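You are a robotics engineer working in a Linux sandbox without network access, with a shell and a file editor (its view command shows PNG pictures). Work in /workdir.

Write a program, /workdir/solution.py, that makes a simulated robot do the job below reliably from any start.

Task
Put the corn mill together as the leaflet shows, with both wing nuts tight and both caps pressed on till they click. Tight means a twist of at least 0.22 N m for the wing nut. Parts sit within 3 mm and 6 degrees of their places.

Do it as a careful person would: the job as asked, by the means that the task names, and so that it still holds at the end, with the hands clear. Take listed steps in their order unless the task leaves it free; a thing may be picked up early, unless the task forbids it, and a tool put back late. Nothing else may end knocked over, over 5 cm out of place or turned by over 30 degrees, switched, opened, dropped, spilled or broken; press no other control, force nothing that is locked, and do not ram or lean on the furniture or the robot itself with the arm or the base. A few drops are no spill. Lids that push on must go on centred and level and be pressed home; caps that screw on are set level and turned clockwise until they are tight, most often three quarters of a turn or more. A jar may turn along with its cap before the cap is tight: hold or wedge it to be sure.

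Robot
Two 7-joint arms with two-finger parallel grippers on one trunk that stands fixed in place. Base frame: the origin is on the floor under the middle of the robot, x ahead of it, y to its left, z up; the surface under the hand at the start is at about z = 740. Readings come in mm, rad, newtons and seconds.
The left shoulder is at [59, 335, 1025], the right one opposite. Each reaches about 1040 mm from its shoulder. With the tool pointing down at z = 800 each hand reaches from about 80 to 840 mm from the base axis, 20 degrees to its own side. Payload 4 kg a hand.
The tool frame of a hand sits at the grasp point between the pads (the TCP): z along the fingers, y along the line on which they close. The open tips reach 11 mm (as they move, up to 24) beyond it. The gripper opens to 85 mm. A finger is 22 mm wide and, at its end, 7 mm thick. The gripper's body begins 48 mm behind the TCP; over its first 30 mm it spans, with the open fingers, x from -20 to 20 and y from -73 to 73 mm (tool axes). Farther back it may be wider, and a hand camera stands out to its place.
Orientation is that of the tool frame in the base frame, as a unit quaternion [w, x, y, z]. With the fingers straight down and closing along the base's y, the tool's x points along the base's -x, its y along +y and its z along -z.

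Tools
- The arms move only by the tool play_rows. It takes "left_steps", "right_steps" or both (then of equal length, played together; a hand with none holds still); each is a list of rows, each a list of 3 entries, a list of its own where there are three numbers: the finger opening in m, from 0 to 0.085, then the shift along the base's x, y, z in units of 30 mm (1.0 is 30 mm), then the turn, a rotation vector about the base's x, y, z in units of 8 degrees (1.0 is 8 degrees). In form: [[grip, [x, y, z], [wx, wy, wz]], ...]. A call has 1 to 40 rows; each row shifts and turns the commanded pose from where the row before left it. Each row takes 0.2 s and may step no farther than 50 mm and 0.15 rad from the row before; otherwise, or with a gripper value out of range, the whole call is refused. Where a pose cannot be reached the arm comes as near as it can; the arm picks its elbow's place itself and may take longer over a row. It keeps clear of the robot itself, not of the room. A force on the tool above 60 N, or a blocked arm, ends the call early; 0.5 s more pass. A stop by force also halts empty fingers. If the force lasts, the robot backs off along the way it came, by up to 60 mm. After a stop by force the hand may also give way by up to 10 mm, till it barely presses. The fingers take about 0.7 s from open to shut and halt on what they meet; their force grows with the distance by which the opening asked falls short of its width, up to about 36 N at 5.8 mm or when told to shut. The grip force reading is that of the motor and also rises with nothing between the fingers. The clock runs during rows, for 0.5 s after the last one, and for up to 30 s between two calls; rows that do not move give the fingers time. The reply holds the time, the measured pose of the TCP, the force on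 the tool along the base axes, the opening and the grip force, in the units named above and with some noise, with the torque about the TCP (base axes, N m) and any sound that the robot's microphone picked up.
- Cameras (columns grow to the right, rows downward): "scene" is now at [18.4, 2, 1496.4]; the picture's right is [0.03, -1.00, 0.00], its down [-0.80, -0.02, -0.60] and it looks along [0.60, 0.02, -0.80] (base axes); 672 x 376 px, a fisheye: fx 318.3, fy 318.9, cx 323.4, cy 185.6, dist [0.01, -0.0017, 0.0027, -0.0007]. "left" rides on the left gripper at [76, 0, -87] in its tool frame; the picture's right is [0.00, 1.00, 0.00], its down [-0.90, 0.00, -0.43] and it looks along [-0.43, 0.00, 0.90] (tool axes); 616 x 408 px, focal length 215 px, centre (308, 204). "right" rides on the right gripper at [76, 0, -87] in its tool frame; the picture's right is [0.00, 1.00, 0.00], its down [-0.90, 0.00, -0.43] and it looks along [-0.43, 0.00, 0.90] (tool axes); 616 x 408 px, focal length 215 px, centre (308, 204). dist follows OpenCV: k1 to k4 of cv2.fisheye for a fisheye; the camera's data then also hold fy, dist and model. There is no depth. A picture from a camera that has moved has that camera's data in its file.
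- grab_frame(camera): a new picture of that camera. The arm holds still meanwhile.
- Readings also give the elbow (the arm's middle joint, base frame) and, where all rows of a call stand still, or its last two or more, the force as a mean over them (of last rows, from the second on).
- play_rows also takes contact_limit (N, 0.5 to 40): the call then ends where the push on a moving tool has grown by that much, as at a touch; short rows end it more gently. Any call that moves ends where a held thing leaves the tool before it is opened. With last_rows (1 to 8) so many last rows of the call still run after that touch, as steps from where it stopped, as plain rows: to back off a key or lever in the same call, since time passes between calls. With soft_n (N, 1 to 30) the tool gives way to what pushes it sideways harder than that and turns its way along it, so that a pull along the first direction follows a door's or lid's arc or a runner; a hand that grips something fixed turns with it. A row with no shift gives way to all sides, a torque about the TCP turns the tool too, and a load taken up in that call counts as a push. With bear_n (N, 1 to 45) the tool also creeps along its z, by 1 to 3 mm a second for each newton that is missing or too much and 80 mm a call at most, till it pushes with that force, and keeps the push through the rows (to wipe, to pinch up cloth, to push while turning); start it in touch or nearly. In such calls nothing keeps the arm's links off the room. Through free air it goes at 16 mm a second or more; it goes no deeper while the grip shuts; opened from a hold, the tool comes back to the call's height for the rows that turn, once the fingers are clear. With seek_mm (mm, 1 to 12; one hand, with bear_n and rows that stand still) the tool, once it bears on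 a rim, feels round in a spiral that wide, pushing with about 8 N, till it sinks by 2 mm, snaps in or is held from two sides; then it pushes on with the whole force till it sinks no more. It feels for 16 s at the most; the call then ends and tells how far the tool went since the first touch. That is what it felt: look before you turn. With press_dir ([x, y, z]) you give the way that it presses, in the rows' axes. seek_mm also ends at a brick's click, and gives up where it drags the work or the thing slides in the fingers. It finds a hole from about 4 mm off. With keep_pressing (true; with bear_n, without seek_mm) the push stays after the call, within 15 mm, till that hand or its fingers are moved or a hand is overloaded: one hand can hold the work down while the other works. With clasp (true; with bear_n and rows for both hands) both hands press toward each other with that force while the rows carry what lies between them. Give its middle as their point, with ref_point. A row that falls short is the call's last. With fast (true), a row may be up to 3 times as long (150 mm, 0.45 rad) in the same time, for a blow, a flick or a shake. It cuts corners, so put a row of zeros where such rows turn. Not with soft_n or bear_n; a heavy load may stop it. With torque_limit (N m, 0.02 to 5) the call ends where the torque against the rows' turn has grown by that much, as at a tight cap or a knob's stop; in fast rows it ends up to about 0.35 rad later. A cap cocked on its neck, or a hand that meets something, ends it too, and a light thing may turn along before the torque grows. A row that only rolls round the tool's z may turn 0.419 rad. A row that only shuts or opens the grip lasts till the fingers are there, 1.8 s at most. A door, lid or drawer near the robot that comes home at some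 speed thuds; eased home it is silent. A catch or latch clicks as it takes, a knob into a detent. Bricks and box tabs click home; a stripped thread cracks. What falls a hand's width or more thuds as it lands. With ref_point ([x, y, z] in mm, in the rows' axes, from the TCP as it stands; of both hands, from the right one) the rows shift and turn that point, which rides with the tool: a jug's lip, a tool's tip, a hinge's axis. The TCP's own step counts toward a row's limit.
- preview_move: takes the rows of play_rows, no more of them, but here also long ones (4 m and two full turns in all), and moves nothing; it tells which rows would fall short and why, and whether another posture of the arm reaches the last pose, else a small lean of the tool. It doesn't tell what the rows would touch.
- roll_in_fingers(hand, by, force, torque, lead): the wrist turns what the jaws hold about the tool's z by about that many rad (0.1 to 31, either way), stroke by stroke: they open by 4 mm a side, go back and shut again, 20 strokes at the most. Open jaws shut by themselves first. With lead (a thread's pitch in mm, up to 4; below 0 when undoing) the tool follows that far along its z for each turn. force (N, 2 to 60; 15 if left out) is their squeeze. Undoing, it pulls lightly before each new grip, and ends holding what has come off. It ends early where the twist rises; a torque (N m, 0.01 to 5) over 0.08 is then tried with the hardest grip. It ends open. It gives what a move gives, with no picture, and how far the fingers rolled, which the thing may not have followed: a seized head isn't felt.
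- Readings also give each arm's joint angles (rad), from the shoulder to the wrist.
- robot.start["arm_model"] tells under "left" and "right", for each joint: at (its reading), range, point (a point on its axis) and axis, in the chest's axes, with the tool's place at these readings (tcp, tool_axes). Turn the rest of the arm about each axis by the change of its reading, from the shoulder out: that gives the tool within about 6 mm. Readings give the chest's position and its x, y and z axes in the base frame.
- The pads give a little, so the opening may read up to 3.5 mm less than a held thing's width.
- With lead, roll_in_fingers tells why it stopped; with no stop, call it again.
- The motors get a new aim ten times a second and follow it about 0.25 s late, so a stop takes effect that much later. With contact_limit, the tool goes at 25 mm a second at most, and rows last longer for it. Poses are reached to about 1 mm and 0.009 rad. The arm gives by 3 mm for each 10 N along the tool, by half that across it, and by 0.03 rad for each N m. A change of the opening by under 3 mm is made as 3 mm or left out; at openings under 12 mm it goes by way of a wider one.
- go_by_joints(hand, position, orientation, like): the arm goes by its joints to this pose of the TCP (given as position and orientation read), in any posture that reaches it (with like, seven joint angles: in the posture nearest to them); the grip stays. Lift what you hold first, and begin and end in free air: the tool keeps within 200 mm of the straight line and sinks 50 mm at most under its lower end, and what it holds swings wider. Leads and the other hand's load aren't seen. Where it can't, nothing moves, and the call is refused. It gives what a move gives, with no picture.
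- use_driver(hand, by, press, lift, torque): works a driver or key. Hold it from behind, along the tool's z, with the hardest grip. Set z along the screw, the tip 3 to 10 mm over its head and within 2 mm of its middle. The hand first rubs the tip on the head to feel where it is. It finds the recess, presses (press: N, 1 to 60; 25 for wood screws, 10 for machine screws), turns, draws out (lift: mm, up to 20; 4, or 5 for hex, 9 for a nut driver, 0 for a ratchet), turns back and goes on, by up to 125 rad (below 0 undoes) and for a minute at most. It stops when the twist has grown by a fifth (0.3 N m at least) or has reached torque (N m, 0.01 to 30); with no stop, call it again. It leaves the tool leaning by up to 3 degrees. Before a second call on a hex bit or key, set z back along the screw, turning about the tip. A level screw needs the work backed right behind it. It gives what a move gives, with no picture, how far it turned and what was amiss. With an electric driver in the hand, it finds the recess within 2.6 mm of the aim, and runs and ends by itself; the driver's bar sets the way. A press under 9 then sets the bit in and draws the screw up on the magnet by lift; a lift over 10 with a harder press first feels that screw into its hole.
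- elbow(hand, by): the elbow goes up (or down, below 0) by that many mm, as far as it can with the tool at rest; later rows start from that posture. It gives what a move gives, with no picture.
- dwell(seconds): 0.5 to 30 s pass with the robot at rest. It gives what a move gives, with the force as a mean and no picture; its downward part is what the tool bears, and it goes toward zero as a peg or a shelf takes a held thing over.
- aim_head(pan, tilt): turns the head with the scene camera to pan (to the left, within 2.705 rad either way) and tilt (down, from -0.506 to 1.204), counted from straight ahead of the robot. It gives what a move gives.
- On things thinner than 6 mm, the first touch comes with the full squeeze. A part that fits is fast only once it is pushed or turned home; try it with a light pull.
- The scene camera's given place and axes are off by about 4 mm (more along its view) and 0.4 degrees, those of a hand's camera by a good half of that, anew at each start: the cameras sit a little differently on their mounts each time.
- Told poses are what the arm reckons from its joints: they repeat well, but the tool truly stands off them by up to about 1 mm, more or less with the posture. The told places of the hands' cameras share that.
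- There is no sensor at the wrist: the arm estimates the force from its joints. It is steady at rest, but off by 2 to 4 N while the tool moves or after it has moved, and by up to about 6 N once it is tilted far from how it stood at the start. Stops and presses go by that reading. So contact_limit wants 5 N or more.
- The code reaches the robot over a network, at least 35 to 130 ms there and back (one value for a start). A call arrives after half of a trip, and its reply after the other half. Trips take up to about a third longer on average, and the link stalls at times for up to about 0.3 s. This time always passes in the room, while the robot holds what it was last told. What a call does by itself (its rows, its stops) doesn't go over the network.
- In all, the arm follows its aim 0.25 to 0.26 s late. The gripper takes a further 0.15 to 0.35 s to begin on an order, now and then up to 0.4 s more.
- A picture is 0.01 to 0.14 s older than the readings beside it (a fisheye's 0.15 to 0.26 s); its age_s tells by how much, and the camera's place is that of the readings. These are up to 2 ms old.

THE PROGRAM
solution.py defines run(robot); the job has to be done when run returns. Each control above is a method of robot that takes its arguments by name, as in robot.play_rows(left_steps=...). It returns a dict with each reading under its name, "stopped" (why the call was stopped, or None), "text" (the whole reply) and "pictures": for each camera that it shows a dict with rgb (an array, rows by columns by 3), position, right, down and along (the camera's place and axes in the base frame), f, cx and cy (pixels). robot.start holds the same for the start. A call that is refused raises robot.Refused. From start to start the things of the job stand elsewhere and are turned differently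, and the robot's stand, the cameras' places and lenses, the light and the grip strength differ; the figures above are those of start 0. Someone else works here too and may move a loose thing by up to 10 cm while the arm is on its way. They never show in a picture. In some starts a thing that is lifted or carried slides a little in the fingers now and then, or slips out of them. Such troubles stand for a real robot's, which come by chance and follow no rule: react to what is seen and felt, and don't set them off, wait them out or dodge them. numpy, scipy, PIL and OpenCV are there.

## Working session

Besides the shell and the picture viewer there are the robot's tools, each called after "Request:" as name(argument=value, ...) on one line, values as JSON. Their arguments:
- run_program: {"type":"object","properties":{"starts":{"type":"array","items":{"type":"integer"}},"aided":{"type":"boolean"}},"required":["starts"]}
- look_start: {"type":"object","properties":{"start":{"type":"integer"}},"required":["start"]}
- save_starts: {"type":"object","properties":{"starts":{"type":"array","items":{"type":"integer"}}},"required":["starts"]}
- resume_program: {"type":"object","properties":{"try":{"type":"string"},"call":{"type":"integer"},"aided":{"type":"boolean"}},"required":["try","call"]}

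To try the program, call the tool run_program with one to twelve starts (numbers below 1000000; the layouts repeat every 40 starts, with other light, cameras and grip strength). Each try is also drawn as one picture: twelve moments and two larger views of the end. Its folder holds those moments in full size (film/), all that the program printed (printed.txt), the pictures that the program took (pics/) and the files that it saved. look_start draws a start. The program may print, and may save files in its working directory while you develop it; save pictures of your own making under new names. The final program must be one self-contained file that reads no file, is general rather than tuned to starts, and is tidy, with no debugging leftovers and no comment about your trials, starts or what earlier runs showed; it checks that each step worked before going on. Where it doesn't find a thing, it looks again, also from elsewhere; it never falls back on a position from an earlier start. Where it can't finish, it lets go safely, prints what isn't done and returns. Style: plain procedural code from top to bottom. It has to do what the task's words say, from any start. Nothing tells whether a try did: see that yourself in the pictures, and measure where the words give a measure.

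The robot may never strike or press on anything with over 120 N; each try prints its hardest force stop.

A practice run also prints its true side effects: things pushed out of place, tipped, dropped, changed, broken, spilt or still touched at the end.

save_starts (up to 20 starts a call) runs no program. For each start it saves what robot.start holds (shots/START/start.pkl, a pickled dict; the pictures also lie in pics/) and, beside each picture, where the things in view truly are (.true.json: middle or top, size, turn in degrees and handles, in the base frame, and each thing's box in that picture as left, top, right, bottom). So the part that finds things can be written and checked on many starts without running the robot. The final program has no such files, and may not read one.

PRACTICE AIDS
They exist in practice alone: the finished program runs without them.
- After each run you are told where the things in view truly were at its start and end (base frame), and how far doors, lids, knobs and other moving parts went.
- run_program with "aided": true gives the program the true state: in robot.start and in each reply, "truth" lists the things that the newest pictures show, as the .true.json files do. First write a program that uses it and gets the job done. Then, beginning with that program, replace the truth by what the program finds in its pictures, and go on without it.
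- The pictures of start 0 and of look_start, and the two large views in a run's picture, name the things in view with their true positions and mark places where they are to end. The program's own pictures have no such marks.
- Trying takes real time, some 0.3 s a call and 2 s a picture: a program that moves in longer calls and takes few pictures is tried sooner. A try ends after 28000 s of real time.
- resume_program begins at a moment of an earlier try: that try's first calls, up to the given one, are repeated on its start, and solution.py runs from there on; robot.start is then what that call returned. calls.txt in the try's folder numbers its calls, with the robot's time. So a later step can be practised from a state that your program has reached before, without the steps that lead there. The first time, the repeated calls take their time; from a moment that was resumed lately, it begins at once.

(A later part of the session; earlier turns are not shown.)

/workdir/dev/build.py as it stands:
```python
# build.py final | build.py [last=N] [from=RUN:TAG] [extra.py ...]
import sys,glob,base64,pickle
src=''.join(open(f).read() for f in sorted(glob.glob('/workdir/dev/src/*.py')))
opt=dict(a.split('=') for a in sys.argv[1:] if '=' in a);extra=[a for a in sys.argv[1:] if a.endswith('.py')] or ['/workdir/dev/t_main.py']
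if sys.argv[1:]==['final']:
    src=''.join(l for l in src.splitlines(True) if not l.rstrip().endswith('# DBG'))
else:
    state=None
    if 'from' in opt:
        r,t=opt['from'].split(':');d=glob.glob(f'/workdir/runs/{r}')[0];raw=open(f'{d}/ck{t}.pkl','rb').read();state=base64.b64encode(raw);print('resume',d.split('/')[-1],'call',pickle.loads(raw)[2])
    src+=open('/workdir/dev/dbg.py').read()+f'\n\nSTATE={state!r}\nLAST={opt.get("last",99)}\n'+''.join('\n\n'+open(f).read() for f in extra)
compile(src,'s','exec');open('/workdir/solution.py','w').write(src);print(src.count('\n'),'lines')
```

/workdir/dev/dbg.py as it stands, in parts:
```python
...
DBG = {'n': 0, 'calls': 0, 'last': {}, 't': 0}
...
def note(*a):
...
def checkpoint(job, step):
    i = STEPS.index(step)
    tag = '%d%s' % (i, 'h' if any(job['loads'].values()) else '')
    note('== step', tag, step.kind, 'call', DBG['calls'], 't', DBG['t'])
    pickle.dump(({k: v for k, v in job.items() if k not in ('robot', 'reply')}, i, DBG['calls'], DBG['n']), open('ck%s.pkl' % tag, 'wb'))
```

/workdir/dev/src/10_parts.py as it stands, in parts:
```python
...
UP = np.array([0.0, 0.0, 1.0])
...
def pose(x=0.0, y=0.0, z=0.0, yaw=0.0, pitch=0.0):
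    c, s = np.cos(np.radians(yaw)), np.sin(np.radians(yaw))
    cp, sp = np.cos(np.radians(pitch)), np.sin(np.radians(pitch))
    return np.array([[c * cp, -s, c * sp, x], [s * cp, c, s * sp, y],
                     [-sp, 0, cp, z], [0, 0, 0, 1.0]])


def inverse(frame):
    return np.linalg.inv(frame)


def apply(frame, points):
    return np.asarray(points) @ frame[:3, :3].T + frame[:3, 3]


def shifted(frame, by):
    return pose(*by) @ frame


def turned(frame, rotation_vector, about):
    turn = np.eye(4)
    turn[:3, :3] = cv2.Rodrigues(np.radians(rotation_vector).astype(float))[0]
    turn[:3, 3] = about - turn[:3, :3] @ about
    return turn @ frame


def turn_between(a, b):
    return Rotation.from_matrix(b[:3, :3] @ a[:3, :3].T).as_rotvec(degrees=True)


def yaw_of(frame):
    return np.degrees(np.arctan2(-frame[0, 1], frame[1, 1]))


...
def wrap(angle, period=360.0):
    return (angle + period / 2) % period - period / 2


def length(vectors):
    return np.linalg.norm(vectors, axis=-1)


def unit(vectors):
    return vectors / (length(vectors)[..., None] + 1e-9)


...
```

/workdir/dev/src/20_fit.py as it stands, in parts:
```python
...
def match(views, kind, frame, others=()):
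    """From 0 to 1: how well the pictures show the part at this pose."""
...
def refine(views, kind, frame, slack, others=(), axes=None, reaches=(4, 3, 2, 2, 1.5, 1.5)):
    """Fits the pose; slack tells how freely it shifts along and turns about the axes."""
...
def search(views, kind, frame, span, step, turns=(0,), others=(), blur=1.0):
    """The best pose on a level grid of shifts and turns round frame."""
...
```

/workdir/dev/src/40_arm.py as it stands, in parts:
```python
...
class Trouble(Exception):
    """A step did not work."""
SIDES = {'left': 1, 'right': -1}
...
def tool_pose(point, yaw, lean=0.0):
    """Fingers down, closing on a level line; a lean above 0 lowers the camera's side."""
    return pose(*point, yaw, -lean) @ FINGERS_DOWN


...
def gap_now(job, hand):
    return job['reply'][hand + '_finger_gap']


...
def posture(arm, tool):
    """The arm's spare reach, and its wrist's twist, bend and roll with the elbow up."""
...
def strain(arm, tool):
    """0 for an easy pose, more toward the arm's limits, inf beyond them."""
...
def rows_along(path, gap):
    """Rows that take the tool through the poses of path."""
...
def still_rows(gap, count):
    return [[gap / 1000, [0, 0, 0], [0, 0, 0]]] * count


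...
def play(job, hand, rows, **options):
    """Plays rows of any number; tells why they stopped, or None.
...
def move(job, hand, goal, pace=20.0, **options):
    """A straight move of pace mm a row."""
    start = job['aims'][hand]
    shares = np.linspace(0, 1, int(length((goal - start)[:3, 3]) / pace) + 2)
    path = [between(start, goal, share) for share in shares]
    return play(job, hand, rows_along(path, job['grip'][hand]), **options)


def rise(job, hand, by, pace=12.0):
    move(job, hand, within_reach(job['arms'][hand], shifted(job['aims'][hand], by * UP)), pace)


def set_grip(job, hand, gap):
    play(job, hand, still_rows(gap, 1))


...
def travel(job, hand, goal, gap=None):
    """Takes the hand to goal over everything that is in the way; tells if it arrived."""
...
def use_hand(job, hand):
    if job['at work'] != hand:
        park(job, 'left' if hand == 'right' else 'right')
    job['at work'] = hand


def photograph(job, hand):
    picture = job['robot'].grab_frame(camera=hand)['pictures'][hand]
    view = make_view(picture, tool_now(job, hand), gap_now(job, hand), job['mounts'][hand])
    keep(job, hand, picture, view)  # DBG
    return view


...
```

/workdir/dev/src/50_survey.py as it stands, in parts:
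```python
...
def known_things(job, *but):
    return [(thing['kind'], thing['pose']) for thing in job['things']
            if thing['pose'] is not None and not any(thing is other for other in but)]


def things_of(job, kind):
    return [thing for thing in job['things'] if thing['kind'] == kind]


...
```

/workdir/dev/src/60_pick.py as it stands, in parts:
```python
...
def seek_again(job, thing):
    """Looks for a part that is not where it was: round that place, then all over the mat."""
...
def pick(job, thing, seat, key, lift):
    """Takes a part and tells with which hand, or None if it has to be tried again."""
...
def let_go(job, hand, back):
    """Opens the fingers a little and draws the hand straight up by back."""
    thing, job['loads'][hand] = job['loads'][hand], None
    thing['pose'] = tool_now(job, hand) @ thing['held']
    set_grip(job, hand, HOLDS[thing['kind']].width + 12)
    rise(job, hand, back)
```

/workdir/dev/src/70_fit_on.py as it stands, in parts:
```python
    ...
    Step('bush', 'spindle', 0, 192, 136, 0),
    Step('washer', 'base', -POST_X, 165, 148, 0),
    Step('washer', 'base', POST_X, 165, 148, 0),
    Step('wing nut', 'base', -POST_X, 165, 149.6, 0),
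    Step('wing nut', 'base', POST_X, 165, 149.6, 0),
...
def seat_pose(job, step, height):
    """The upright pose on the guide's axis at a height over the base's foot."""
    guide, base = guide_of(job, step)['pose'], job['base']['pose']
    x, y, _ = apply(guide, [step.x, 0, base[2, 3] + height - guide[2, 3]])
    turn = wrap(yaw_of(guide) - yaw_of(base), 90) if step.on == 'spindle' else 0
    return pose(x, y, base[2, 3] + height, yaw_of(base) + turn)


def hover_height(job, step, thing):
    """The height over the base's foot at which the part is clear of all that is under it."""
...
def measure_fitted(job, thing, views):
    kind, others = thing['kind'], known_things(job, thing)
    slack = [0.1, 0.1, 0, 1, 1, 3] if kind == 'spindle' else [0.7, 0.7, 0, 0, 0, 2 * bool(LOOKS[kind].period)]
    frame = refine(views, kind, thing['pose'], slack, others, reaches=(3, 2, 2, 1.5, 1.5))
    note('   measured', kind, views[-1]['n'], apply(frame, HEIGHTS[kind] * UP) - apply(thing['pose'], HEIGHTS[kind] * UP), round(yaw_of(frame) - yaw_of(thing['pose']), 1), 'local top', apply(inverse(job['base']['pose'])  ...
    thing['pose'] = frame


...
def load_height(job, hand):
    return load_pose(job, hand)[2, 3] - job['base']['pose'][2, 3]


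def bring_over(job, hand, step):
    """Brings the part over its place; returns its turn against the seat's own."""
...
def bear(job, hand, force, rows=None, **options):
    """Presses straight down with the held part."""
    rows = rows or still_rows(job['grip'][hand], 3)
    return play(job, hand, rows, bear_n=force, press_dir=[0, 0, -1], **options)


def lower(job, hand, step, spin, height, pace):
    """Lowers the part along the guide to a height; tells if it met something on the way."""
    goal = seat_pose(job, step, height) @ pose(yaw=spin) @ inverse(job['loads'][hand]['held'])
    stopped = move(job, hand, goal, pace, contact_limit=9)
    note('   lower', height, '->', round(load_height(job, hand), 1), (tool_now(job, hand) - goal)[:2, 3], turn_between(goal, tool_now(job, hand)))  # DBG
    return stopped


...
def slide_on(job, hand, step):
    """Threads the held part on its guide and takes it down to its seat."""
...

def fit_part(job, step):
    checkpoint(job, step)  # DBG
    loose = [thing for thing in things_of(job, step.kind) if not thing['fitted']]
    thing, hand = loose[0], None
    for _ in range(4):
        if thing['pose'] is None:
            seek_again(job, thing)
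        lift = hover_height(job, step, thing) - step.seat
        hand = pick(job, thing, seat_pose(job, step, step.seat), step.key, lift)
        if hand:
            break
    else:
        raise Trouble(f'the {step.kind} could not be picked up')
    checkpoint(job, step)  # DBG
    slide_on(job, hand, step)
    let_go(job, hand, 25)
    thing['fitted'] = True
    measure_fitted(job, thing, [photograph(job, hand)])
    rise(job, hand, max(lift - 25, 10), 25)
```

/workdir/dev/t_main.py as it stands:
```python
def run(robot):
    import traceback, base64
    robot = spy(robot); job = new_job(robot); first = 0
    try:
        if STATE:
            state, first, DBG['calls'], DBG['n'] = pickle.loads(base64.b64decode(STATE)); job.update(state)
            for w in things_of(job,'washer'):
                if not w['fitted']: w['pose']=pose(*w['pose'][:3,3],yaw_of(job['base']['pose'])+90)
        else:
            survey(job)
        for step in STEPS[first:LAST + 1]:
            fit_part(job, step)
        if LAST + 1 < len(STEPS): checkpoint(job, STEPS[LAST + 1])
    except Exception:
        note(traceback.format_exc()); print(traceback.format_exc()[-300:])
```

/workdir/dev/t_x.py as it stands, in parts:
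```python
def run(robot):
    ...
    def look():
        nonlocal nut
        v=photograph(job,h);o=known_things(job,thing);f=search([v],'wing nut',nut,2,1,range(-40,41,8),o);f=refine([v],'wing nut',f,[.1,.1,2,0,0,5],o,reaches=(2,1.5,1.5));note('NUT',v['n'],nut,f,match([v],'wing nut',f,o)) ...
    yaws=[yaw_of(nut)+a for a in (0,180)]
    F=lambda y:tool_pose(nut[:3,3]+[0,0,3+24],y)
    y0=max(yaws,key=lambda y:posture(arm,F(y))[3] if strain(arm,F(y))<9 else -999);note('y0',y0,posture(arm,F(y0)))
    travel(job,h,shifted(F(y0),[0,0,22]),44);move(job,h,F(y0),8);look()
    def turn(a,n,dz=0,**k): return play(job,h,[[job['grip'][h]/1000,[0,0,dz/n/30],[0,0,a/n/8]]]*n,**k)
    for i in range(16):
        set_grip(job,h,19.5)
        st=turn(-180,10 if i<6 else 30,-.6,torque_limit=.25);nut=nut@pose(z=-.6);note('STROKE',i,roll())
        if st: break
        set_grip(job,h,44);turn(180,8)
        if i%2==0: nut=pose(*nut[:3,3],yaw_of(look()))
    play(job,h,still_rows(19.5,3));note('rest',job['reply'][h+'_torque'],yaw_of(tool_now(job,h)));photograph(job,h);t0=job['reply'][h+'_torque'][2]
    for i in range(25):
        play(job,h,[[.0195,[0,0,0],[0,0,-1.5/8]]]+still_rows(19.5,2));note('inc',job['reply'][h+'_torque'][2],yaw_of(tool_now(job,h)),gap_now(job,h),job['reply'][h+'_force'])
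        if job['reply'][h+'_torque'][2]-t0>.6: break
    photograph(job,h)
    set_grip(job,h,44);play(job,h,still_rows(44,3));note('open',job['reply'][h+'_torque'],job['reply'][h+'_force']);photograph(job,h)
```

Request:
resume_program(try="013_start1", call=316, aided=true)

```text
start 1: the program ran to its end; ended at 739 s after 69 calls; force stops 0; side effects: none; picture: runs/014_start1/film.png
truly, at the start (base frame, mm): corn mill base middle [504.0, 4.0, 832.0], turned -96.0 degrees; masa pan middle [536.0, 395.0, 768.0], turned 77.0 degrees; furrowed bed stone middle [559.0, 210.0, 769.0], turned -60.0 degrees; bronze bush middle [403.0, 100.0, 760.0], turned -96.0 degrees; bronze bush middle [398.0, 50.0, 760.0], turned -96.0 degrees; steel spindle middle [536.0, -170.0, 822.0], turned -96.0 degrees; runner stone middle [366.0, 332.0, 769.0], turned 81.0 degrees; feed worm middle [392.0, -4.0, 765.0], turned -96.0 degrees; corn hopper middle [404.0, 206.0, 780.0], turned -96.0 degrees; spacer tube middle [530.0, -230.0, 811.0], turned -96.0 degrees; spacer tube middle [525.0, -284.0, 811.0], turned -96.0 degrees; bridge bar middle [333.0, 2.0, 762.0], turned -96.0 degrees; washer middle [314.0, -177.0, 758.0], turned -96.0 degrees; washer middle [309.0, -227.0, 758.0], turned -96.0 degrees; crank arm middle [448.0, -244.0, 788.0], turned -96.0 degrees; wooden crank grip middle [320.0, -336.0, 772.0], turned 177.0 degrees
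truly, at the end (base frame, mm): corn mill base middle [504.0, 4.0, 832.0], turned -96.0 degrees; masa pan middle [504.0, 5.0, 784.0], turned 78.0 degrees; furrowed bed stone middle [504.0, 5.0, 793.0], turned -94.0 degrees; bronze bush middle [505.0, 3.0, 896.0], turned -117.0 degrees; bronze bush middle [503.0, 5.0, 810.0], turned -120.0 degrees; steel spindle middle [504.0, 4.0, 870.0], turned -95.0 degrees; runner stone middle [503.0, 5.0, 817.0], turned 175.0 degrees; feed worm middle [504.0, 4.0, 853.0], turned 83.0 degrees; corn hopper middle [503.0, 5.0, 852.0], turned -88.0 degrees; spacer tube middle [494.0, -93.0, 827.0], turned -101.0 degrees; spacer tube middle [514.0, 102.0, 827.0], turned -101.0 degrees; bridge bar middle [504.0, 4.0, 893.0], turned -96.0 degrees; washer middle [514.0, 102.0, 899.0], turned -106.0 degrees; washer middle [494.0, -93.0, 899.0], turned -81.0 degrees; crank arm middle [448.0, -244.0, 788.0], turned -96.0 degrees; wooden crank grip middle [320.0, -336.0, 772.0], turned 177.0 degrees
```

```bash
/workdir/dev/lg
```

```text
   load 103 slide 0.43 [-0.03 0.04 -0.11] [-0. -0.74 0.1 ] 0.49
   mill 103 [-1.32 0.14] -0.5 0.54
    #320 627.7 r cont=9 [496.2 -93.9 934. ] yaw 159.4 F [-1.7 -0.4 -0.3] Tz -0.17 gap 16.8 | STOP9: force
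   lower 152 -> 157.2 [ 0.5 -0.26] [ 0.08 0.12 -0.2 ]
y0 -21.38 (190.6 14.22 64.67 117.8)
NUT 104 <492.6 -92.9 907.2 yaw -21.4> <493.6 -92.9 907.3 yaw -21.1 tilt 0.0> 0.5737
    #327 643.3 r torq=0.25 [492.7 -93.2 932.9] yaw 158.8 F [ 1.2 -1. 0.2] Tz -0.08 gap 20 | 
STROKE 0 [ 66. 43. 67. 89. -41. 75. -15.]
NUT 105 <492.6 -92.9 906.6 yaw -21.4> <493.6 -92.9 906.3 yaw 14.0 tilt 0.0> 0.4632
    #332 655.2 r torq=0.25 [492.1 -93.3 931.3] yaw 158.8 F [ 0.9 -2.2 -0.2] Tz -0.02 gap 20 | 
STROKE 1 [ 67. 46. 71. 89. -44. 77. -13.]
    #336 665.9 r torq=0.25 [492.1 -93.4 931.4] yaw 158.7 F [-0.8 -2.9 -0.3] Tz -0.07 gap 19.2 | 
STROKE 2 [ 68. 47. 74. 89. -46. 79. -11.]
NUT 106 <492.6 -92.9 905.4 yaw 14.0> <493.6 -92.9 905.2 yaw 14.3 tilt 0.0> 0.4472
    #341 674.7 r torq=0.25 [491.9 -93.1 931. ] yaw 158.6 F [-1. -4.1 -0.7] Tz -0.02 gap 19.6 | 
STROKE 3 [ 69. 50. 78. 89. -49. 81. -9.]
    #345 683.4 r torq=0.25 [492.1 -93. 929.9] yaw 158.6 F [-0.5 -2. -0.4] Tz -0.15 gap 19.6 | 
STROKE 4 [ 69. 52. 81. 89. -51. 83. -7.]
NUT 107 <492.6 -92.9 904.2 yaw 14.3> <493.6 -92.9 904.1 yaw 13.5 tilt 0.0> 0.4359
    #350 692.2 r torq=0.25 [492.2 -92.9 929.4] yaw 158.8 F [-1.2 -3.1 1.5] Tz 0 gap 19.6 | 
STROKE 5 [ 70. 54. 84. 89. -54. 86. -5.]
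    #354 704.7 r torq=0.25 [492.9 -93.8 927.9] yaw -127.3 F [ 0.8 0.3 -2.3] Tz 0.05 gap 19.6 | STOP19: the torque grew by the amount asked
STROKE 6 [ 13. 33. -26. 87. 16. 63. 11.]
rest [-0.16, -0.03, 0.04] -127.4
inc 0.07 -128.7 19.6 [0.3, -1.5, -0.7]
inc 0.02 -130.1 20 [-0.9, -1.4, -1.0]
inc 0.01 -131.5 20 [-0.3, -1.0, 0.1]
inc -0.09 -133 20 [-0.1, -1.4, 0.3]
inc -0.08 -134.8 20 [0.4, -1.2, -0.6]
inc -0.03 -136.2 20 [-0.5, -1.4, -0.6]
inc -0.03 -137.7 20 [1.0, -1.9, 0.6]
inc -0.05 -139.1 20 [-0.5, -1.9, 0.1]
inc -0.07 -140.5 20 [-1.2, -1.8, -0.2]
inc -0.05 -142.1 20 [-0.2, -0.7, 0.5]
inc -0.02 -143.4 20 [0.7, -2.6, -0.9]
inc -0.04 -144.8 20 [0.6, -3.3, -1.3]
inc -0.02 -146.6 20 [-1.1, -0.3, -2.0]
inc -0.05 -147.8 20 [-1.3, -2.6, -2.1]
inc -0.07 -149.3 20 [0.8, -0.8, -0.9]
inc -0.06 -151 20 [-0.8, -1.0, 1.1]
inc -0.04 -152.5 20 [0.2, -1.4, -0.2]
inc -0.03 -154 20 [-1.9, -0.7, -1.4]
inc -0.03 -155.4 20 [0.6, -1.1, -1.0]
inc -0.07 -156.9 20 [-0.5, -2.2, -0.4]
inc -0.1 -158.6 20 [-0.7, -2.0, 1.3]
inc -0.12 -160.1 20 [-2.6, -0.3, 0.4]
inc -0.09 -161.5 20 [-0.8, 1.7, -2.7]
inc -0.11 -163 20 [-1.6, -1.7, -0.7]
inc -0.15 -164.7 20 [0.0, -0.7, -1.7]
open [0.05, -0.01, -0.19] [0.1, -0.9, -1.7]
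```

```bash
cd /workdir/dev; export OMP_NUM_THREADS=1; python3 - <<'E'
s=open('t_x.py').read()
i=s.index("    for i in range(16):");j=s.index("    play(job,h,still_rows(19.5,3))")
s=s[:i]+'''    for i in range(16):
        set_grip(job,h,19.5)
        a=-97-posture(arm,job['aims'][h])[3]
        st=turn(a,10 if i<9 else 39,torque_limit=.45);nut=nut@pose(z=-.6);note('STROKE',i,roll())
        if st: break
        set_grip(job,h,44);turn(194,9,-.6);note('   back',roll(),job['reply'][h+'_torque'][2])
        if i%3==0 or i>8: nut=pose(*nut[:3,3],yaw_of(job['aims'][h])+20);look()
'''+s[j:]
open('t_x.py','w').write(s.replace('range(25)','range(14)'))
E
python3 build.py from=013_start1:14h t_x.py
```

```text
resume 013_start1 call 316
1431 lines
```

Request:
resume_program(try="013_start1", call=316, aided=true)

```text
start 1: the program ran to its end; ended at 799 s after 85 calls; force stops 0; side effects: none; picture: runs/015_start1/film.png
truly, at the start (base frame, mm): corn mill base middle [504.0, 4.0, 832.0], turned -96.0 degrees; masa pan middle [536.0, 395.0, 768.0], turned 77.0 degrees; furrowed bed stone middle [559.0, 210.0, 769.0], turned -60.0 degrees; bronze bush middle [403.0, 100.0, 760.0], turned -96.0 degrees; bronze bush middle [398.0, 50.0, 760.0], turned -96.0 degrees; steel spindle middle [536.0, -170.0, 822.0], turned -96.0 degrees; runner stone middle [366.0, 332.0, 769.0], turned 81.0 degrees; feed worm middle [392.0, -4.0, 765.0], turned -96.0 degrees; corn hopper middle [404.0, 206.0, 780.0], turned -96.0 degrees; spacer tube middle [530.0, -230.0, 811.0], turned -96.0 degrees; spacer tube middle [525.0, -284.0, 811.0], turned -96.0 degrees; bridge bar middle [333.0, 2.0, 762.0], turned -96.0 degrees; washer middle [314.0, -177.0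, 758.0], turned -96.0 degrees; washer middle [309.0, -227.0, 758.0], turned -96.0 degrees; crank arm middle [448.0, -244.0, 788.0], turned -96.0 degrees; wooden crank grip middle [320.0, -336.0, 772.0], turned 177.0 degrees
truly, at the end (base frame, mm): corn mill base middle [504.0, 4.0, 832.0], turned -96.0 degrees; masa pan middle [504.0, 5.0, 784.0], turned 78.0 degrees; furrowed bed stone middle [503.0, 5.0, 793.0], turned -94.0 degrees; bronze bush middle [505.0, 3.0, 896.0], turned -117.0 degrees; steel spindle middle [504.0, 4.0, 870.0], turned -95.0 degrees; runner stone middle [503.0, 5.0, 817.0], turned 175.0 degrees; feed worm middle [504.0, 4.0, 853.0], turned 83.0 degrees; corn hopper middle [502.0, 5.0, 852.0], turned -88.0 degrees; spacer tube middle [494.0, -93.0, 827.0], turned -101.0 degrees; spacer tube middle [514.0, 102.0, 827.0], turned -102.0 degrees; bridge bar middle [504.0, 4.0, 893.0], turned -96.0 degrees; crank arm middle [448.0, -244.0, 788.0], turned -96.0 degrees; wooden crank grip middle [320.0, -336.0, 772.0], turned 177.0 degrees; wing nut middle [340.0, -384.0, 760.0], turned -64.0 degrees; wing nut middle [494.0, -93.0, 909.0], turned 129.0 degrees; black spindle cap middle [352.0, -153.0, 758.0], turned -178.0 degrees
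```

```bash
/workdir/dev/lg | tail -n +6
```

```text
NUT 104 <492.5 -92.9 907.1 yaw -21.3> <493.5 -92.9 907.1 yaw -21.3 tilt 0.0> 0.5866
    #327 643.8 r torq=0.45 [492.6 -92.4 934.7] yaw 123.5 F [ 1.4 -1.3 -0.4] Tz -0.07 gap 20 | 
STROKE 0 [ 70. 59. 91. 88. -58. 92. -37.]
   back [ -4. 44. -60. 85. 39. 73. 78.] -0.05
NUT 105 <492.5 -92.9 906.5 yaw -22.4> <493.5 -92.9 906.5 yaw -21.4 tilt 0.0> 0.4884
    #332 653.5 r torq=0.45 [493.1 -93.7 932.6] yaw 123.5 F [0.7 2.1 0.6] Tz 0.05 gap 20 | 
STROKE 1 [ 70. 54. 85. 89. -54. 86. -40.]
   back [ -6. 48. -67. 86. 45. 76. 73.] -0.01
    #336 663.9 r torq=0.45 [492.6 -93.2 931.9] yaw 124.1 F [-1. 1.3 0.4] Tz 0.01 gap 19.2 | 
STROKE 2 [ 69. 50. 78. 89. -49. 82. -43.]
   back [ -8. 52. -74. 85. 50. 81. 69.] -0.1
    #340 673.9 r torq=0.45 [493.2 -93.7 930.7] yaw 123.9 F [-1.8 -0.4 0.8] Tz -0.02 gap 19.6 | 
STROKE 3 [ 67. 46. 71. 89. -44. 77. -47.]
   back [ -9. 56. -81. 86. 56. 85. 65.] -0.05
NUT 106 <492.5 -92.9 904.7 yaw -22.1> <493.5 -92.9 905.0 yaw -24.1 tilt 0.0> 0.4364
    #345 683.8 r torq=0.45 [491.8 -92.5 930.6] yaw 124.1 F [-1.9 -3.1 0.3] Tz -0.05 gap 20 | 
STROKE 4 [ 65. 42. 64. 89. -39. 74. -51.]
   back [ -9. 61. -87. 86. 61. 89. 62.] -0.01
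    #349 693.6 r torq=0.45 [492.4 -93.4 929.3] yaw 123.9 F [-0.9 0.6 -1.4] Tz -0.13 gap 20 | 
STROKE 5 [ 61. 39. 56. 89. -34. 71. -56.]
   back [ -8. 51. -73. 86. 50. 79. 70.] 0.02
    #353 704.3 r torq=0.45 [493. -93.5 928.5] yaw 124.1 F [-0.3 1.4 1. ] Tz 0.08 gap 20 | 
STROKE 6 [ 67. 47. 72. 89. -45. 78. -46.]
   back [ -9. 56. -79. 86. 55. 83. 66.] -0.09
NUT 107 <492.5 -92.9 902.9 yaw -22.0> <493.5 -93.0 903.2 yaw -24.3 tilt 0.0> 0.4343
    #358 714 r torq=0.45 [491.8 -92.4 928.3] yaw 123.9 F [ 0.3 -2. 1. ] Tz -0.06 gap 19.2 | 
STROKE 7 [ 65. 43. 65. 89. -40. 74. -51.]
   back [ -9. 60. -86. 86. 60. 88. 63.] -0.04
    #362 723.8 r torq=0.45 [492.8 -93.7 926. ] yaw 124.1 F [ 0.6 0.8 -0.1] Tz -0.02 gap 19.6 | 
STROKE 8 [ 62. 40. 58. 89. -35. 71. -54.]
   back [ -8. 52. -73. 86. 50. 79. 69.] -0.01
    #366 738.9 r torq=0.45 [492. -92.7 925.5] yaw 124.2 F [-1.3 1.6 -0.9] Tz 0.02 gap 19.6 | 
STROKE 9 [ 13. 34. -25. 87. 16. 63. -98.]
   back [ -9. 64. -91. 86. 64. 92. 61.] -0.04
NUT 108 <492.5 -92.9 901.1 yaw -21.9> <493.5 -92.9 901.2 yaw -21.3 tilt 0.0> 0.3883
    #371 753.9 r torq=0.45 [492.2 -92.7 924.4] yaw 123.8 F [1.6 0.9 0.4] Tz -0.02 gap 20 | 
STROKE 10 [ -1. 41. -51. 86. 33. 68. -112.]
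   back [ -9. 65. -92. 86. 65. 93. 60.] -0.03
NUT 109 <492.5 -92.9 900.5 yaw -22.0> <493.5 -92.9 900.5 yaw -22.5 tilt 0.0> 0.3794
    #376 769.1 r torq=0.45 [492.1 -92.6 923.5] yaw 124.3 F [ 0.5 0.2 -1.7] Tz 0.07 gap 20.4 | 
STROKE 11 [ -1. 42. -53. 86. 35. 69. -113.]
   back [ -9. 66. -93. 86. 66. 94. 60.] -0.16
NUT 110 <492.5 -92.9 899.9 yaw -21.7> <493.5 -92.9 899.6 yaw -20.1 tilt 0.0> 0.3974
    #381 778 r torq=0.45 [493. -92.9 922.7] yaw -67.8 F [ 1.2 0.2 -1.4] Tz 0.13 gap 18.4 | STOP6: the torque grew by the amount asked
STROKE 12 [ -9. 62. -88. 86. 62. 90. 35.]
rest [0.09, 0.09, 0.11] -67.83
inc 0.19 -68.91 18.8 [-0.7, -1.6, -1.4]
inc 0.3 -70.37 19.2 [-0.5, -2.1, -0.9]
inc 0.35 -71.86 19.2 [-0.7, -2.0, -1.1]
inc 0.43 -73.33 19.2 [0.6, 0.0, -1.3]
inc 0.44 -74.73 19.6 [-0.4, -0.7, 0.0]
inc 0.42 -76.35 19.6 [-0.5, -1.9, 0.3]
inc 0.45 -77.66 19.6 [-0.8, -2.2, 0.0]
    #391 788.9 r  [492.9 -92.6 922.5] yaw -80.2 F [-0.7 0.3 -1.6] Tz -0.05 gap 27.2 | STOP3: the held thing left the tool
inc -0.05 -80.18 27.2 [-0.7, 0.3, -1.6]
inc 0.53 -80.92 21.2 [-0.1, 0.3, -1.3]
inc -0.05 -82.78 22 [-2.2, -0.1, -0.8]
    #394 792.4 r  [492.9 -92.8 922.5] yaw -84.3 F [-0.8 -1.1 -1.9] Tz 0 gap 22 | STOP1: the held thing left the tool
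inc 0 -84.32 22 [-0.8, -1.1, -1.9]
inc 0.08 -85.7 20 [1.2, -1.7, -0.2]
inc 0.15 -86.92 20.4 [1.6, -1.2, -0.5]
inc 0.34 -88.38 21.2 [0.7, -2.0, -1.3]
open [0.22, 0.12, 0.02] [1.0, -1.4, -1.6]
```

```bash
cd /workdir/dev; export OMP_NUM_THREADS=1; python3 - <<'E'
p='src/70_fit_on.py';s=open(p).read()
i=s.index('def fit_part');s=s[:i].rstrip()+'\n'
s=s.replace('''    turn = wrap(yaw_of(guide) - yaw_of(base), 90) if step.on == 'spindle' else 0
''','''    turn = 0
    if step.on == 'spindle':
        turn = wrap(yaw_of(guide) - yaw_of(base), 90)
        if height <= step.seat and step.kind in ('runner stone', 'bush'):
            x, y = (base if step.kind == 'bush' else guide)[:2, 3]
''')
s=s.replace("165, 149.6, 0)","165, 157.2, 0)").replace("165, 148, 0)","165, 148.5, 0)")
open(p,'w').write(s)
E
cat > src/80_fasten.py <<'E'


# ---------------------------------------------------------------- nuts and caps

NUT_HOME = 149.6
FORK_GAP, WING_GAP = 19.5, 44.0
STROKE = 194.0


def easiest_slant(job, point):
    """The hand and the least outward lean, as a rotation vector, that can roll over point."""
    for lean, hand in itertools.product(range(0, 22, 2), sorted(SIDES, key=lambda hand: hand != job['at work'])):
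        arm = job['arms'][hand]
        outward = unit((point - arm['shoulder']) * [1, 1, 0])
        slant = lean * np.cross(outward, UP)
        yaw = np.degrees(np.arctan2(outward[1], outward[0])) + 180
        if strain(arm, turned(tool_pose(point + 25 * UP, yaw), slant, point)) < 1.5:
            return hand, slant, yaw
    raise Trouble('no hand reaches over the mill')


def roll(job, hand, by, sink=0.0, **options):
    """Rolls the tool round its own axis, clockwise from above if by is over 0."""
    start = job['aims'][hand]
    shares = np.linspace(0, 1, int(abs(by) / 6.6) + 2)
    path = [shifted(start @ pose(yaw=by * share), -sink * share * UP) for share in shares]
    return play(job, hand, rows_along(path, job['grip'][hand]), **options)


def twist_reading(job, hand):
    play(job, hand, still_rows(job['grip'][hand], 3))
    return job['reply'][hand + '_torque'][2]


def tighten(job, hand):
    """Tells the twist that the nut has borne: the torque in the grip less that out of it."""
    set_grip(job, hand, FORK_GAP + 10)
    free = twist_reading(job, hand)
    set_grip(job, hand, 0.0)
    for _ in range(8):
        loaded = twist_reading(job, hand)
        note('      twist', round(loaded - free, 2), gap_now(job, hand))  # DBG
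        if loaded - free > 0.36:
            break
        roll(job, hand, 1.5)
    else:
        loaded = twist_reading(job, hand)
    set_grip(job, hand, FORK_GAP + 10)
    return loaded - twist_reading(job, hand)


def measure_nut(job, hand, nut):
    """Measures a nut's turn and height on its post; tells its height over the base's foot."""
    views, others = [photograph(job, hand)], known_things(job, nut)
    frame = search(views, 'wing nut', nut['pose'], 0, 1, range(-90, 90, 6), others)
    nut['pose'] = refine(views, 'wing nut', frame, [0, 0, 2, 0, 0, 5], others, reaches=(3, 2, 1.5, 1.5))
    note('   nut', views[0]['n'], nut['pose'], round(match(views, 'wing nut', nut['pose'], others), 2), np.degrees(job['reply'][hand + '_joint angles']).round())  # DBG
    return nut['pose'][2, 3] - job['base']['pose'][2, 3]


def screw_down(job, nut):
    """Drives a nut by its wings, half a turn at a time, with the fingers as a loose fork."""
    hand, slant, middle = easiest_slant(job, apply(nut['pose'], 13 * UP))
    use_hand(job, hand)
    yaw = middle + wrap(yaw_of(nut['pose']) - middle, 180)
    fork = tool_pose(apply(nut['pose'], (27 + 0.35 * length(slant)) * UP), yaw)
    fork = turned(fork, slant, apply(nut['pose'], 13 * UP))
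    travel(job, hand, shifted(fork, 22 * UP), WING_GAP)
    move(job, hand, fork, 4, contact_limit=9)
    left = yaw - middle + STROKE / 2
    for _ in range(30):
        set_grip(job, hand, FORK_GAP)
        before, height = job['aims'][hand], nut['pose'][2, 3]
        if roll(job, hand, left, torque_limit=0.38):
            twist = tighten(job, hand)
            note('   TWIST', twist)  # DBG
            if twist > 0.28:
                set_grip(job, hand, WING_GAP)
                home = measure_nut(job, hand, nut) < NUT_HOME + 2.5
                rise(job, hand, 35)
                if home:
                    return
                raise Trouble('a wing nut binds before it is down')
            left -= (-turn_between(before, job['aims'][hand])[2] + 20) % 360 - 20
            if left > 3:
                continue
        else:
            left = 0
        set_grip(job, hand, WING_GAP)
        roll(job, hand, -STROKE)
        left += STROKE
        measure_nut(job, hand, nut)
        move(job, hand, shifted(job['aims'][hand], (nut['pose'][2, 3] - height) * UP))
    rise(job, hand, 35)
    raise Trouble('a wing nut does not get tight')


def press_cap(job, hand, step):
    for force in (15, 25, 35, 45):
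        bear(job, hand, force, still_rows(0, 8))
        note('   pressed', force, load_height(job, hand))  # DBG
        photograph(job, hand)  # DBG
        if 'click' in job['reply']['text']:
            return
E
cat > src/90_job.py <<'E'


# ---------------------------------------------------------------- the job

def fit_part(job, step):
    checkpoint(job, step)  # DBG
    loose = [thing for thing in things_of(job, step.kind) if not thing['fitted']]
    thing, hand = loose[0], None
    for _ in range(4):
        if thing['pose'] is None:
            seek_again(job, thing)
        lift = hover_height(job, step, thing) - step.seat
        hand = pick(job, thing, seat_pose(job, step, step.seat), step.key, lift)
        if hand:
            break
    else:
        raise Trouble(f'the {step.kind} could not be picked up')
    checkpoint(job, step)  # DBG
    if 'cap' in step.kind:
        spin = bring_over(job, hand, step)
        move(job, hand, seat_pose(job, step, step.mouth + 5) @ pose(yaw=spin) @ inverse(thing['held']))
        lower(job, hand, step, spin, step.seat - 6, 2)
        photograph(job, hand)  # DBG
        press_cap(job, hand, step)
    else:
        slide_on(job, hand, step)
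    let_go(job, hand, 25)
    thing['fitted'] = True
    measure_fitted(job, thing, [photograph(job, hand)])
    if step.kind == 'wing nut':
        screw_down(job, thing)
    else:
        rise(job, hand, max(lift - 25, 10), 25)
E
python3 build.py from=012_start1:13
```

```text
resume 012_start1 call 306
1535 lines
```

Request:
resume_program(try="012_start1", call=306, aided=true)

```text
start 1: the program ran to its end; ended at 1325 s after 319 calls; force stops 0; side effects: none; picture: runs/016_start1/film.png
truly, at the start (base frame, mm): corn mill base middle [504.0, 4.0, 832.0], turned -96.0 degrees; masa pan middle [536.0, 395.0, 768.0], turned 77.0 degrees; furrowed bed stone middle [559.0, 210.0, 769.0], turned -60.0 degrees; bronze bush middle [403.0, 100.0, 760.0], turned -96.0 degrees; bronze bush middle [398.0, 50.0, 760.0], turned -96.0 degrees; steel spindle middle [536.0, -170.0, 822.0], turned -96.0 degrees; runner stone middle [366.0, 332.0, 769.0], turned 81.0 degrees; feed worm middle [392.0, -4.0, 765.0], turned -96.0 degrees; corn hopper middle [404.0, 206.0, 780.0], turned -96.0 degrees; spacer tube middle [530.0, -230.0, 811.0], turned -96.0 degrees; spacer tube middle [525.0, -284.0, 811.0], turned -96.0 degrees; bridge bar middle [333.0, 2.0, 762.0], turned -96.0 degrees; washer middle [314.0, -177.0, 758.0], turned -96.0 degrees; washer middle [309.0, -227.0, 758.0], turned -96.0 degrees; crank arm middle [448.0, -244.0, 788.0], turned -96.0 degrees; wooden crank grip middle [320.0, -336.0, 772.0], turned 177.0 degrees
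truly, at the end (base frame, mm): corn mill base middle [504.0, 5.0, 832.0], turned -96.0 degrees; masa pan middle [504.0, 5.0, 784.0], turned 78.0 degrees; furrowed bed stone middle [504.0, 5.0, 793.0], turned -94.0 degrees; bronze bush middle [505.0, 3.0, 896.0], turned -111.0 degrees; bronze bush middle [504.0, 5.0, 810.0], turned -124.0 degrees; steel spindle middle [504.0, 4.0, 870.0], turned -93.0 degrees; runner stone middle [504.0, 5.0, 817.0], turned 175.0 degrees; feed worm middle [504.0, 4.0, 853.0], turned 82.0 degrees; corn hopper middle [503.0, 5.0, 852.0], turned -88.0 degrees; spacer tube middle [494.0, -93.0, 827.0], turned -101.0 degrees; spacer tube middle [513.0, 103.0, 827.0], turned -101.0 degrees; bridge bar middle [504.0, 4.0, 893.0], turned -96.0 degrees; washer middle [513.0, 103.0, 899.0], turned -106.0 degrees; washer middle [494.0, -93.0, 899.0], turned -81.0 degrees; crank arm middle [504.0, -16.0, 947.0], turned -93.0 degrees; wooden crank grip middle [501.0, -88.0, 951.0], turned 176.0 degrees
```

```bash
/workdir/dev/lg | grep -v -E "sight|free|torq=0.38.*\| $"
```

```text
== step 13 wing nut call 306 t 0
   plan wing nut (4.139 (right 175.7 10 0))
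   gripped wing nut 102 16.8 moved [-0.69 -0.79 0. ] held [ 0.66 0.3 27.2 ] [ 0.28 0.3 27.78] 0.54
== step 13h wing nut call 316 t 620.1
   load 103 slide 0.34 [ 0.26 -0.03 0.03] [-0. 0.1 0.5] 0.38
   mill 103 [ 0.41 -1.2 ] -0.14 0.57
    #320 628.2 r cont=9 [516.9 97.5 941.8] yaw 129.2 F [-0.1 -0.6 -0.4] Tz -0.08 gap 16.8 | STOP6: force
   lower 154.2 -> 164.9 [-0.36 -0.43] [-0.02 -0.27 0.02]
    #322 633.2 r bear=10 seek=4 [515.4 99.7 933.7] yaw 129.3 F [-0.6 -1.7 -1.8] Tz -0.09 gap 16.8 | went: [-1.4, 2.2, -8.2] / STOP3: it sank and bears again, or is held from two sides
   sought 156.8 [-1.83 1.68]
   measured wing nut 105 [ 0.43 -0.25 0. ] -0.1 local top [-99.34 -1.57 176.19] 1.11
   nut 106 <513.0 102.3 907.0 yaw -18.0 tilt 0.2> 0.49 [ 27. 57. -51. 50. 41. 87. 77.]
   nut 107 <513.0 102.3 906.6 yaw -17.0 tilt 0.2> 0.45 [ 27. 57. -52. 50. 42. 87. 77.]
   nut 108 <513.0 102.3 906.3 yaw -20.4 tilt 0.2> 0.47 [ 26. 57. -52. 50. 42. 87. 77.]
   nut 109 <513.0 102.3 906.0 yaw -19.8 tilt 0.2> 0.43 [ 27. 57. -51. 50. 41. 87. 77.]
   nut 110 <513.0 102.3 905.1 yaw -19.1 tilt 0.2> 0.49 [ 27. 57. -51. 51. 41. 86. 77.]
   nut 111 <513.0 102.3 904.3 yaw -18.2 tilt 0.2> 0.49 [ 27. 57. -51. 51. 41. 86. 77.]
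   nut 112 <513.0 102.3 903.5 yaw -18.7 tilt 0.2> 0.44 [ 27. 57. -51. 50. 41. 86. 77.]
   nut 113 <513.0 102.3 903.2 yaw -18.5 tilt 0.2> 0.43 [ 27. 57. -51. 51. 42. 87. 77.]
   nut 114 <513.0 102.3 902.6 yaw -18.0 tilt 0.2> 0.45 [ 27. 57. -51. 50. 41. 87. 77.]
   nut 115 <513.0 102.3 902.0 yaw -17.7 tilt 0.2> 0.41 [ 27. 58. -52. 50. 42. 87. 77.]
   nut 116 <513.0 102.3 901.2 yaw -17.5 tilt 0.2> 0.41 [ 27. 58. -52. 50. 43. 87. 76.]
   nut 117 <513.0 102.3 900.6 yaw -18.8 tilt 0.2> 0.41 [ 27. 58. -52. 51. 42. 87. 76.]
    #401 865.2 r torq=0.38 [512.8 103.1 928. ] yaw -100.5 F [-1.1 -1. -0.6] Tz -0.07 gap 23.6 | STOP11: the torque grew by the amount asked
      twist 0.32 17.2
      twist 0.47 17.2
   TWIST 0.47
   nut 118 <513.0 102.3 899.7 yaw -73.5 tilt 0.2> 0.26 [ 29. 55. -41. 51. 33. 83. 17.]
== step 14 wing nut call 412 t 877.9
   plan wing nut (4.064 (right 116.5 20 0))
   gripped wing nut 121 16.8 moved [-0.47 0.61 0. ] held [ 3.22 0.17 29.28] [ 3.67 0.19 28.79] 0.53
== step 14h wing nut call 421 t 893.5
   load 122 slide 0.86 [-0.38 0.09 0.73] [ 0.01 -0.24 0.26] 0.61
   mill 122 [-0.13 -1.47] 0.1 0.57
    #425 900.5 r cont=9 [ 499.1 -101.1 942.8] yaw 129.0 F [-0.4 -3. -1.9] Tz -0.17 gap 16.8 | STOP6: force
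   lower 154.2 -> 164.2 [ 0.01 -0.08] [ 0.35 -0.1 -0.01]
    #427 909 r bear=10 seek=4 [497.9 -98.1 934.2] yaw 129.3 F [ 0.3 0.6 -1.9] Tz -0.12 gap 16.8 | went: [0.0, 0.4, -3.6] / STOP3: it sank and bears again, or is held from two sides
   sought 155.7 [-1.47 3.38]
   measured wing nut 124 [-0.62 0.48 0. ] -2.8 local top [ 94.67 -2.26 175.13] 1.12
   nut 125 <492.5 -91.8 905.0 yaw 127.7 tilt 1.1> 0.23 [ -2. 41. -54. 86. 35. 70. 69.]
   nut 126 <492.5 -91.8 904.8 yaw 147.1 tilt 1.1> 0.24 [ -2. 42. -55. 86. 35. 70. 69.]
   nut 127 <492.5 -91.8 904.9 yaw 147.6 tilt 1.1> 0.28 [ -2. 42. -55. 86. 36. 70. 68.]
   nut 128 <492.5 -91.8 905.3 yaw 147.2 tilt 1.1> 0.32 [ -2. 42. -54. 86. 35. 70. 69.]
   nut 129 <492.5 -91.8 906.0 yaw 147.9 tilt 1.1> 0.39 [ -3. 42. -55. 86. 36. 70. 69.]
   nut 130 <492.5 -91.8 905.7 yaw 149.2 tilt 1.1> 0.39 [ -2. 41. -54. 86. 35. 69. 69.]
   nut 131 <492.5 -91.8 905.7 yaw 144.3 tilt 1.1> 0.38 [ -3. 41. -55. 87. 35. 69. 69.]
   nut 132 <492.5 -91.8 905.6 yaw 144.1 tilt 1.1> 0.34 [ -3. 42. -55. 86. 36. 70. 69.]
   nut 133 <492.5 -91.8 905.1 yaw 144.9 tilt 1.1> 0.41 [ -3. 41. -55. 87. 36. 69. 68.]
   nut 134 <492.5 -91.8 904.4 yaw 145.2 tilt 1.1> 0.32 [ -2. 41. -54. 87. 35. 69. 69.]
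   nut 135 <492.5 -91.8 904.0 yaw 146.2 tilt 1.1> 0.36 [ -3. 41. -55. 87. 36. 69. 68.]
   nut 136 <492.5 -91.8 903.5 yaw 146.1 tilt 1.1> 0.31 [ -2. 41. -54. 87. 35. 68. 69.]
   nut 137 <492.5 -91.8 902.9 yaw 145.5 tilt 1.1> 0.33 [ -2. 41. -54. 87. 35. 68. 68.]
    #512 1144 r torq=0.38 [492.9 -92.2 929.3] yaw -104.8 F [-0.6 0.1 -2.1] Tz 0.28 gap 18.8 | STOP9: the torque grew by the amount asked
      twist 0.39 17.2
   TWIST 0.36
   nut 138 <492.5 -91.8 902.1 yaw 97.9 tilt 1.1> 0.22 [ 4. 37. -41. 87. 26. 65. 24.]
== step 15 crank call 521 t 1154
   plan crank (2.394 (right 84.08 0 0))
   gripped crank 141 22 moved [-0.45 0.17 0. ] held [-0.08 0.2 27. ] [ 0.1 0.33 25.15] 0.46
== step 15h crank call 530 t 1172
   load 142 slide 1.68 [ 0.09 -0.12 1.12] [ 0.09 -0.27 -0.21] 0.56
   mill 142 [-1.43 2.35] -0.05 0.68
   measured spindle 142 [0. 0. 0.] 0 local top [ -0.55 0.38 191.8 ] 0
   lower 155 -> 158.7 [0.18 0.6 ] [ 0.02 -0.19 -0.14]
   measured crank 144 [-0.36 -0.03 0. ] 0 local top [ -0.78 0.21 233.68] 0.85
== step 16 black cap call 539 t 1185
   plan black cap (2.151 (right 270 10 0))
   gripped black cap 147 20.8 moved [0.14 0.2 0. ] held [ 1.88 -0.03 27.91] [ 1.99 -0.03 27.82] 0.27
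== step 16h black cap call 548 t 1202
   load 148 slide 1.54 [-0.85 -0.12 0.97] [ 0.02 -1.96 0. ] 0.44
   mill 148 [0.36 0.59] 0.05 0.73
   measured spindle 148 [0.65 0.08 0. ] -0.1 local top [ -0.69 1.02 191.81] 0.15
    #552 1209 r cont=9 [504.1 7.8 961.5] yaw -79.8 F [-1.8 -1.2 1.1] Tz 0.1 gap 20.8 | STOP11: force
   lower 174 -> 182.8 [ 0.27 -0.5 ] [-0.15 -0.01 -0.06]
    #554 1212 r bear=15 [504. 7.7 960.9] yaw -79.9 F [-2.5 -3.6 14.9] Tz 0.09 gap 20.8 | 
   pressed 15 182.2
    #556 1214 r bear=25 [504.2 7.7 959.8] yaw -79.9 F [-1.4 -4.9 24.8] Tz 0.03 gap 20.8 | heard: snap
   pressed 25 181.1
    #558 1216 r bear=35 [504.6 8.7 953.8] yaw -79.9 F [-3.1 -4.8 33.9] Tz 0.05 gap 21.2 | 
   pressed 35 175.1
    #560 1219 r bear=45 [504.2 10.7 932. ] yaw -79.8 F [-3.3 -4.3 29.2] Tz 0.03 gap 21.6 | 
   pressed 45 153.3
   measured black cap 154 [ 0.65 -0.03 0. ] 0 local top [ -3.01 1.89 171.28] 0.18
== step 17 grip call 565 t 1223
   plan grip (2.133 (right 195 10 0))
   gripped grip 157 23.2 moved [ 1.17 -0.66 0. ] held [ 5.89 0.57 45.77] [ 6.41 0.61 45.99] 0.48
== step 17h grip call 574 t 1238
   load 158 slide 4.17 [-3.79 -0.28 1.2 ] [ 0.14 -3.84 0. ] 0.64
   mill 158 [0.48 0.08] -0.08 0.65
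   measured crank 158 [-0.65 0.2 0. ] 1.7 local top [ -0.91 -0.46 233.68] 0.71
    #578 1246 r cont=9 [ 502.2 -85.2 1018.9] yaw -170.9 F [-1.3 -2.1 3.5] Tz -0.04 gap 23.2 | STOP10: force
   lower 175 -> 222 [ 0.95 -2.15] [-0.09 -0.13 -0.12]
    #580 1252 r bear=10 seek=4 [501.5 -90.4 973.3] yaw -170.3 F [-0.5 -1.1 0.1] Tz -0.08 gap 23.2 | went: [-0.6, -5.0, -45.1] / STOP3: it sank and bears again, or is held from two sides
   sought 176.5 [-1.44 -5.04]
   measured grip 160 [0.09 1.58 0. ] 0 local top [ 94.53 4.53 219.96] 1.01
== step 18 blue cap call 584 t 1256
   plan blue cap (3.539 (right 345 0 0))
   missed blue cap 0 [ 0.52 -0.59 -0.26]
   plan blue cap (3.468 (right 345 0 0))
   plan blue cap (4.945 (right 90 0 0))
   gripped blue cap 168 14.4 moved [0.7 0.87 0. ] held [-0.55 -0.31 28.28] [-0.7 -0.35 28.21] 0.36
== step 18h blue cap call 608 t 1303
   load 169 slide 1.02 [-0.88 -0. 0.13] [ 0.01 -2.71 -0. ] 0.31
   mill 169 [0.11 0.31] -0.08 0.62
   measured crank 169 [-0.28 0.07 0. ] 0 local top [ -0.95 -0.74 233.68] 0.23
    #612 1311 r cont=9 [ 498.5 -85.1 1003.2] yaw 99.2 F [-1.8 -2.2 0.2] Tz -0.04 gap 14.4 | heard: pop / STOP10: force
   lower 218 -> 224.9 [ 0.52 -0.83] [-0.31 -0.04 0.13]
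    #614 1313 r bear=15 [ 499.4 -84.7 1002. ] yaw 99.1 F [-1.3 -1.9 14.7] Tz -0.04 gap 14.4 | 
   pressed 15 223.7
    #616 1316 r bear=25 [499.6 -79.7 992.2] yaw 99.3 F [ 0.7 2.1 24.4] Tz 0.01 gap 14.8 | 
   pressed 25 213.9
    #618 1318 r bear=35 [499.9 -80. 991.9] yaw 99.3 F [ 0.4 -0.4 34.3] Tz 0.04 gap 14.8 | 
   pressed 35 213.6
    #620 1320 r bear=45 [500.4 -80.1 991.8] yaw 99.2 F [-0.4 -1.7 45.2] Tz 0.05 gap 14.8 | 
   pressed 45 213.5
    #622 1323 r  [500.8 -80. 993.3] yaw 99.3 F [ 0.3 -2. -2.3] Tz -0.01 gap 28.4 | heard: snap
   measured blue cap 175 [-0.25 0.17 0. ] 0 local top [ 84.42 5.39 229.52] -0.02
```

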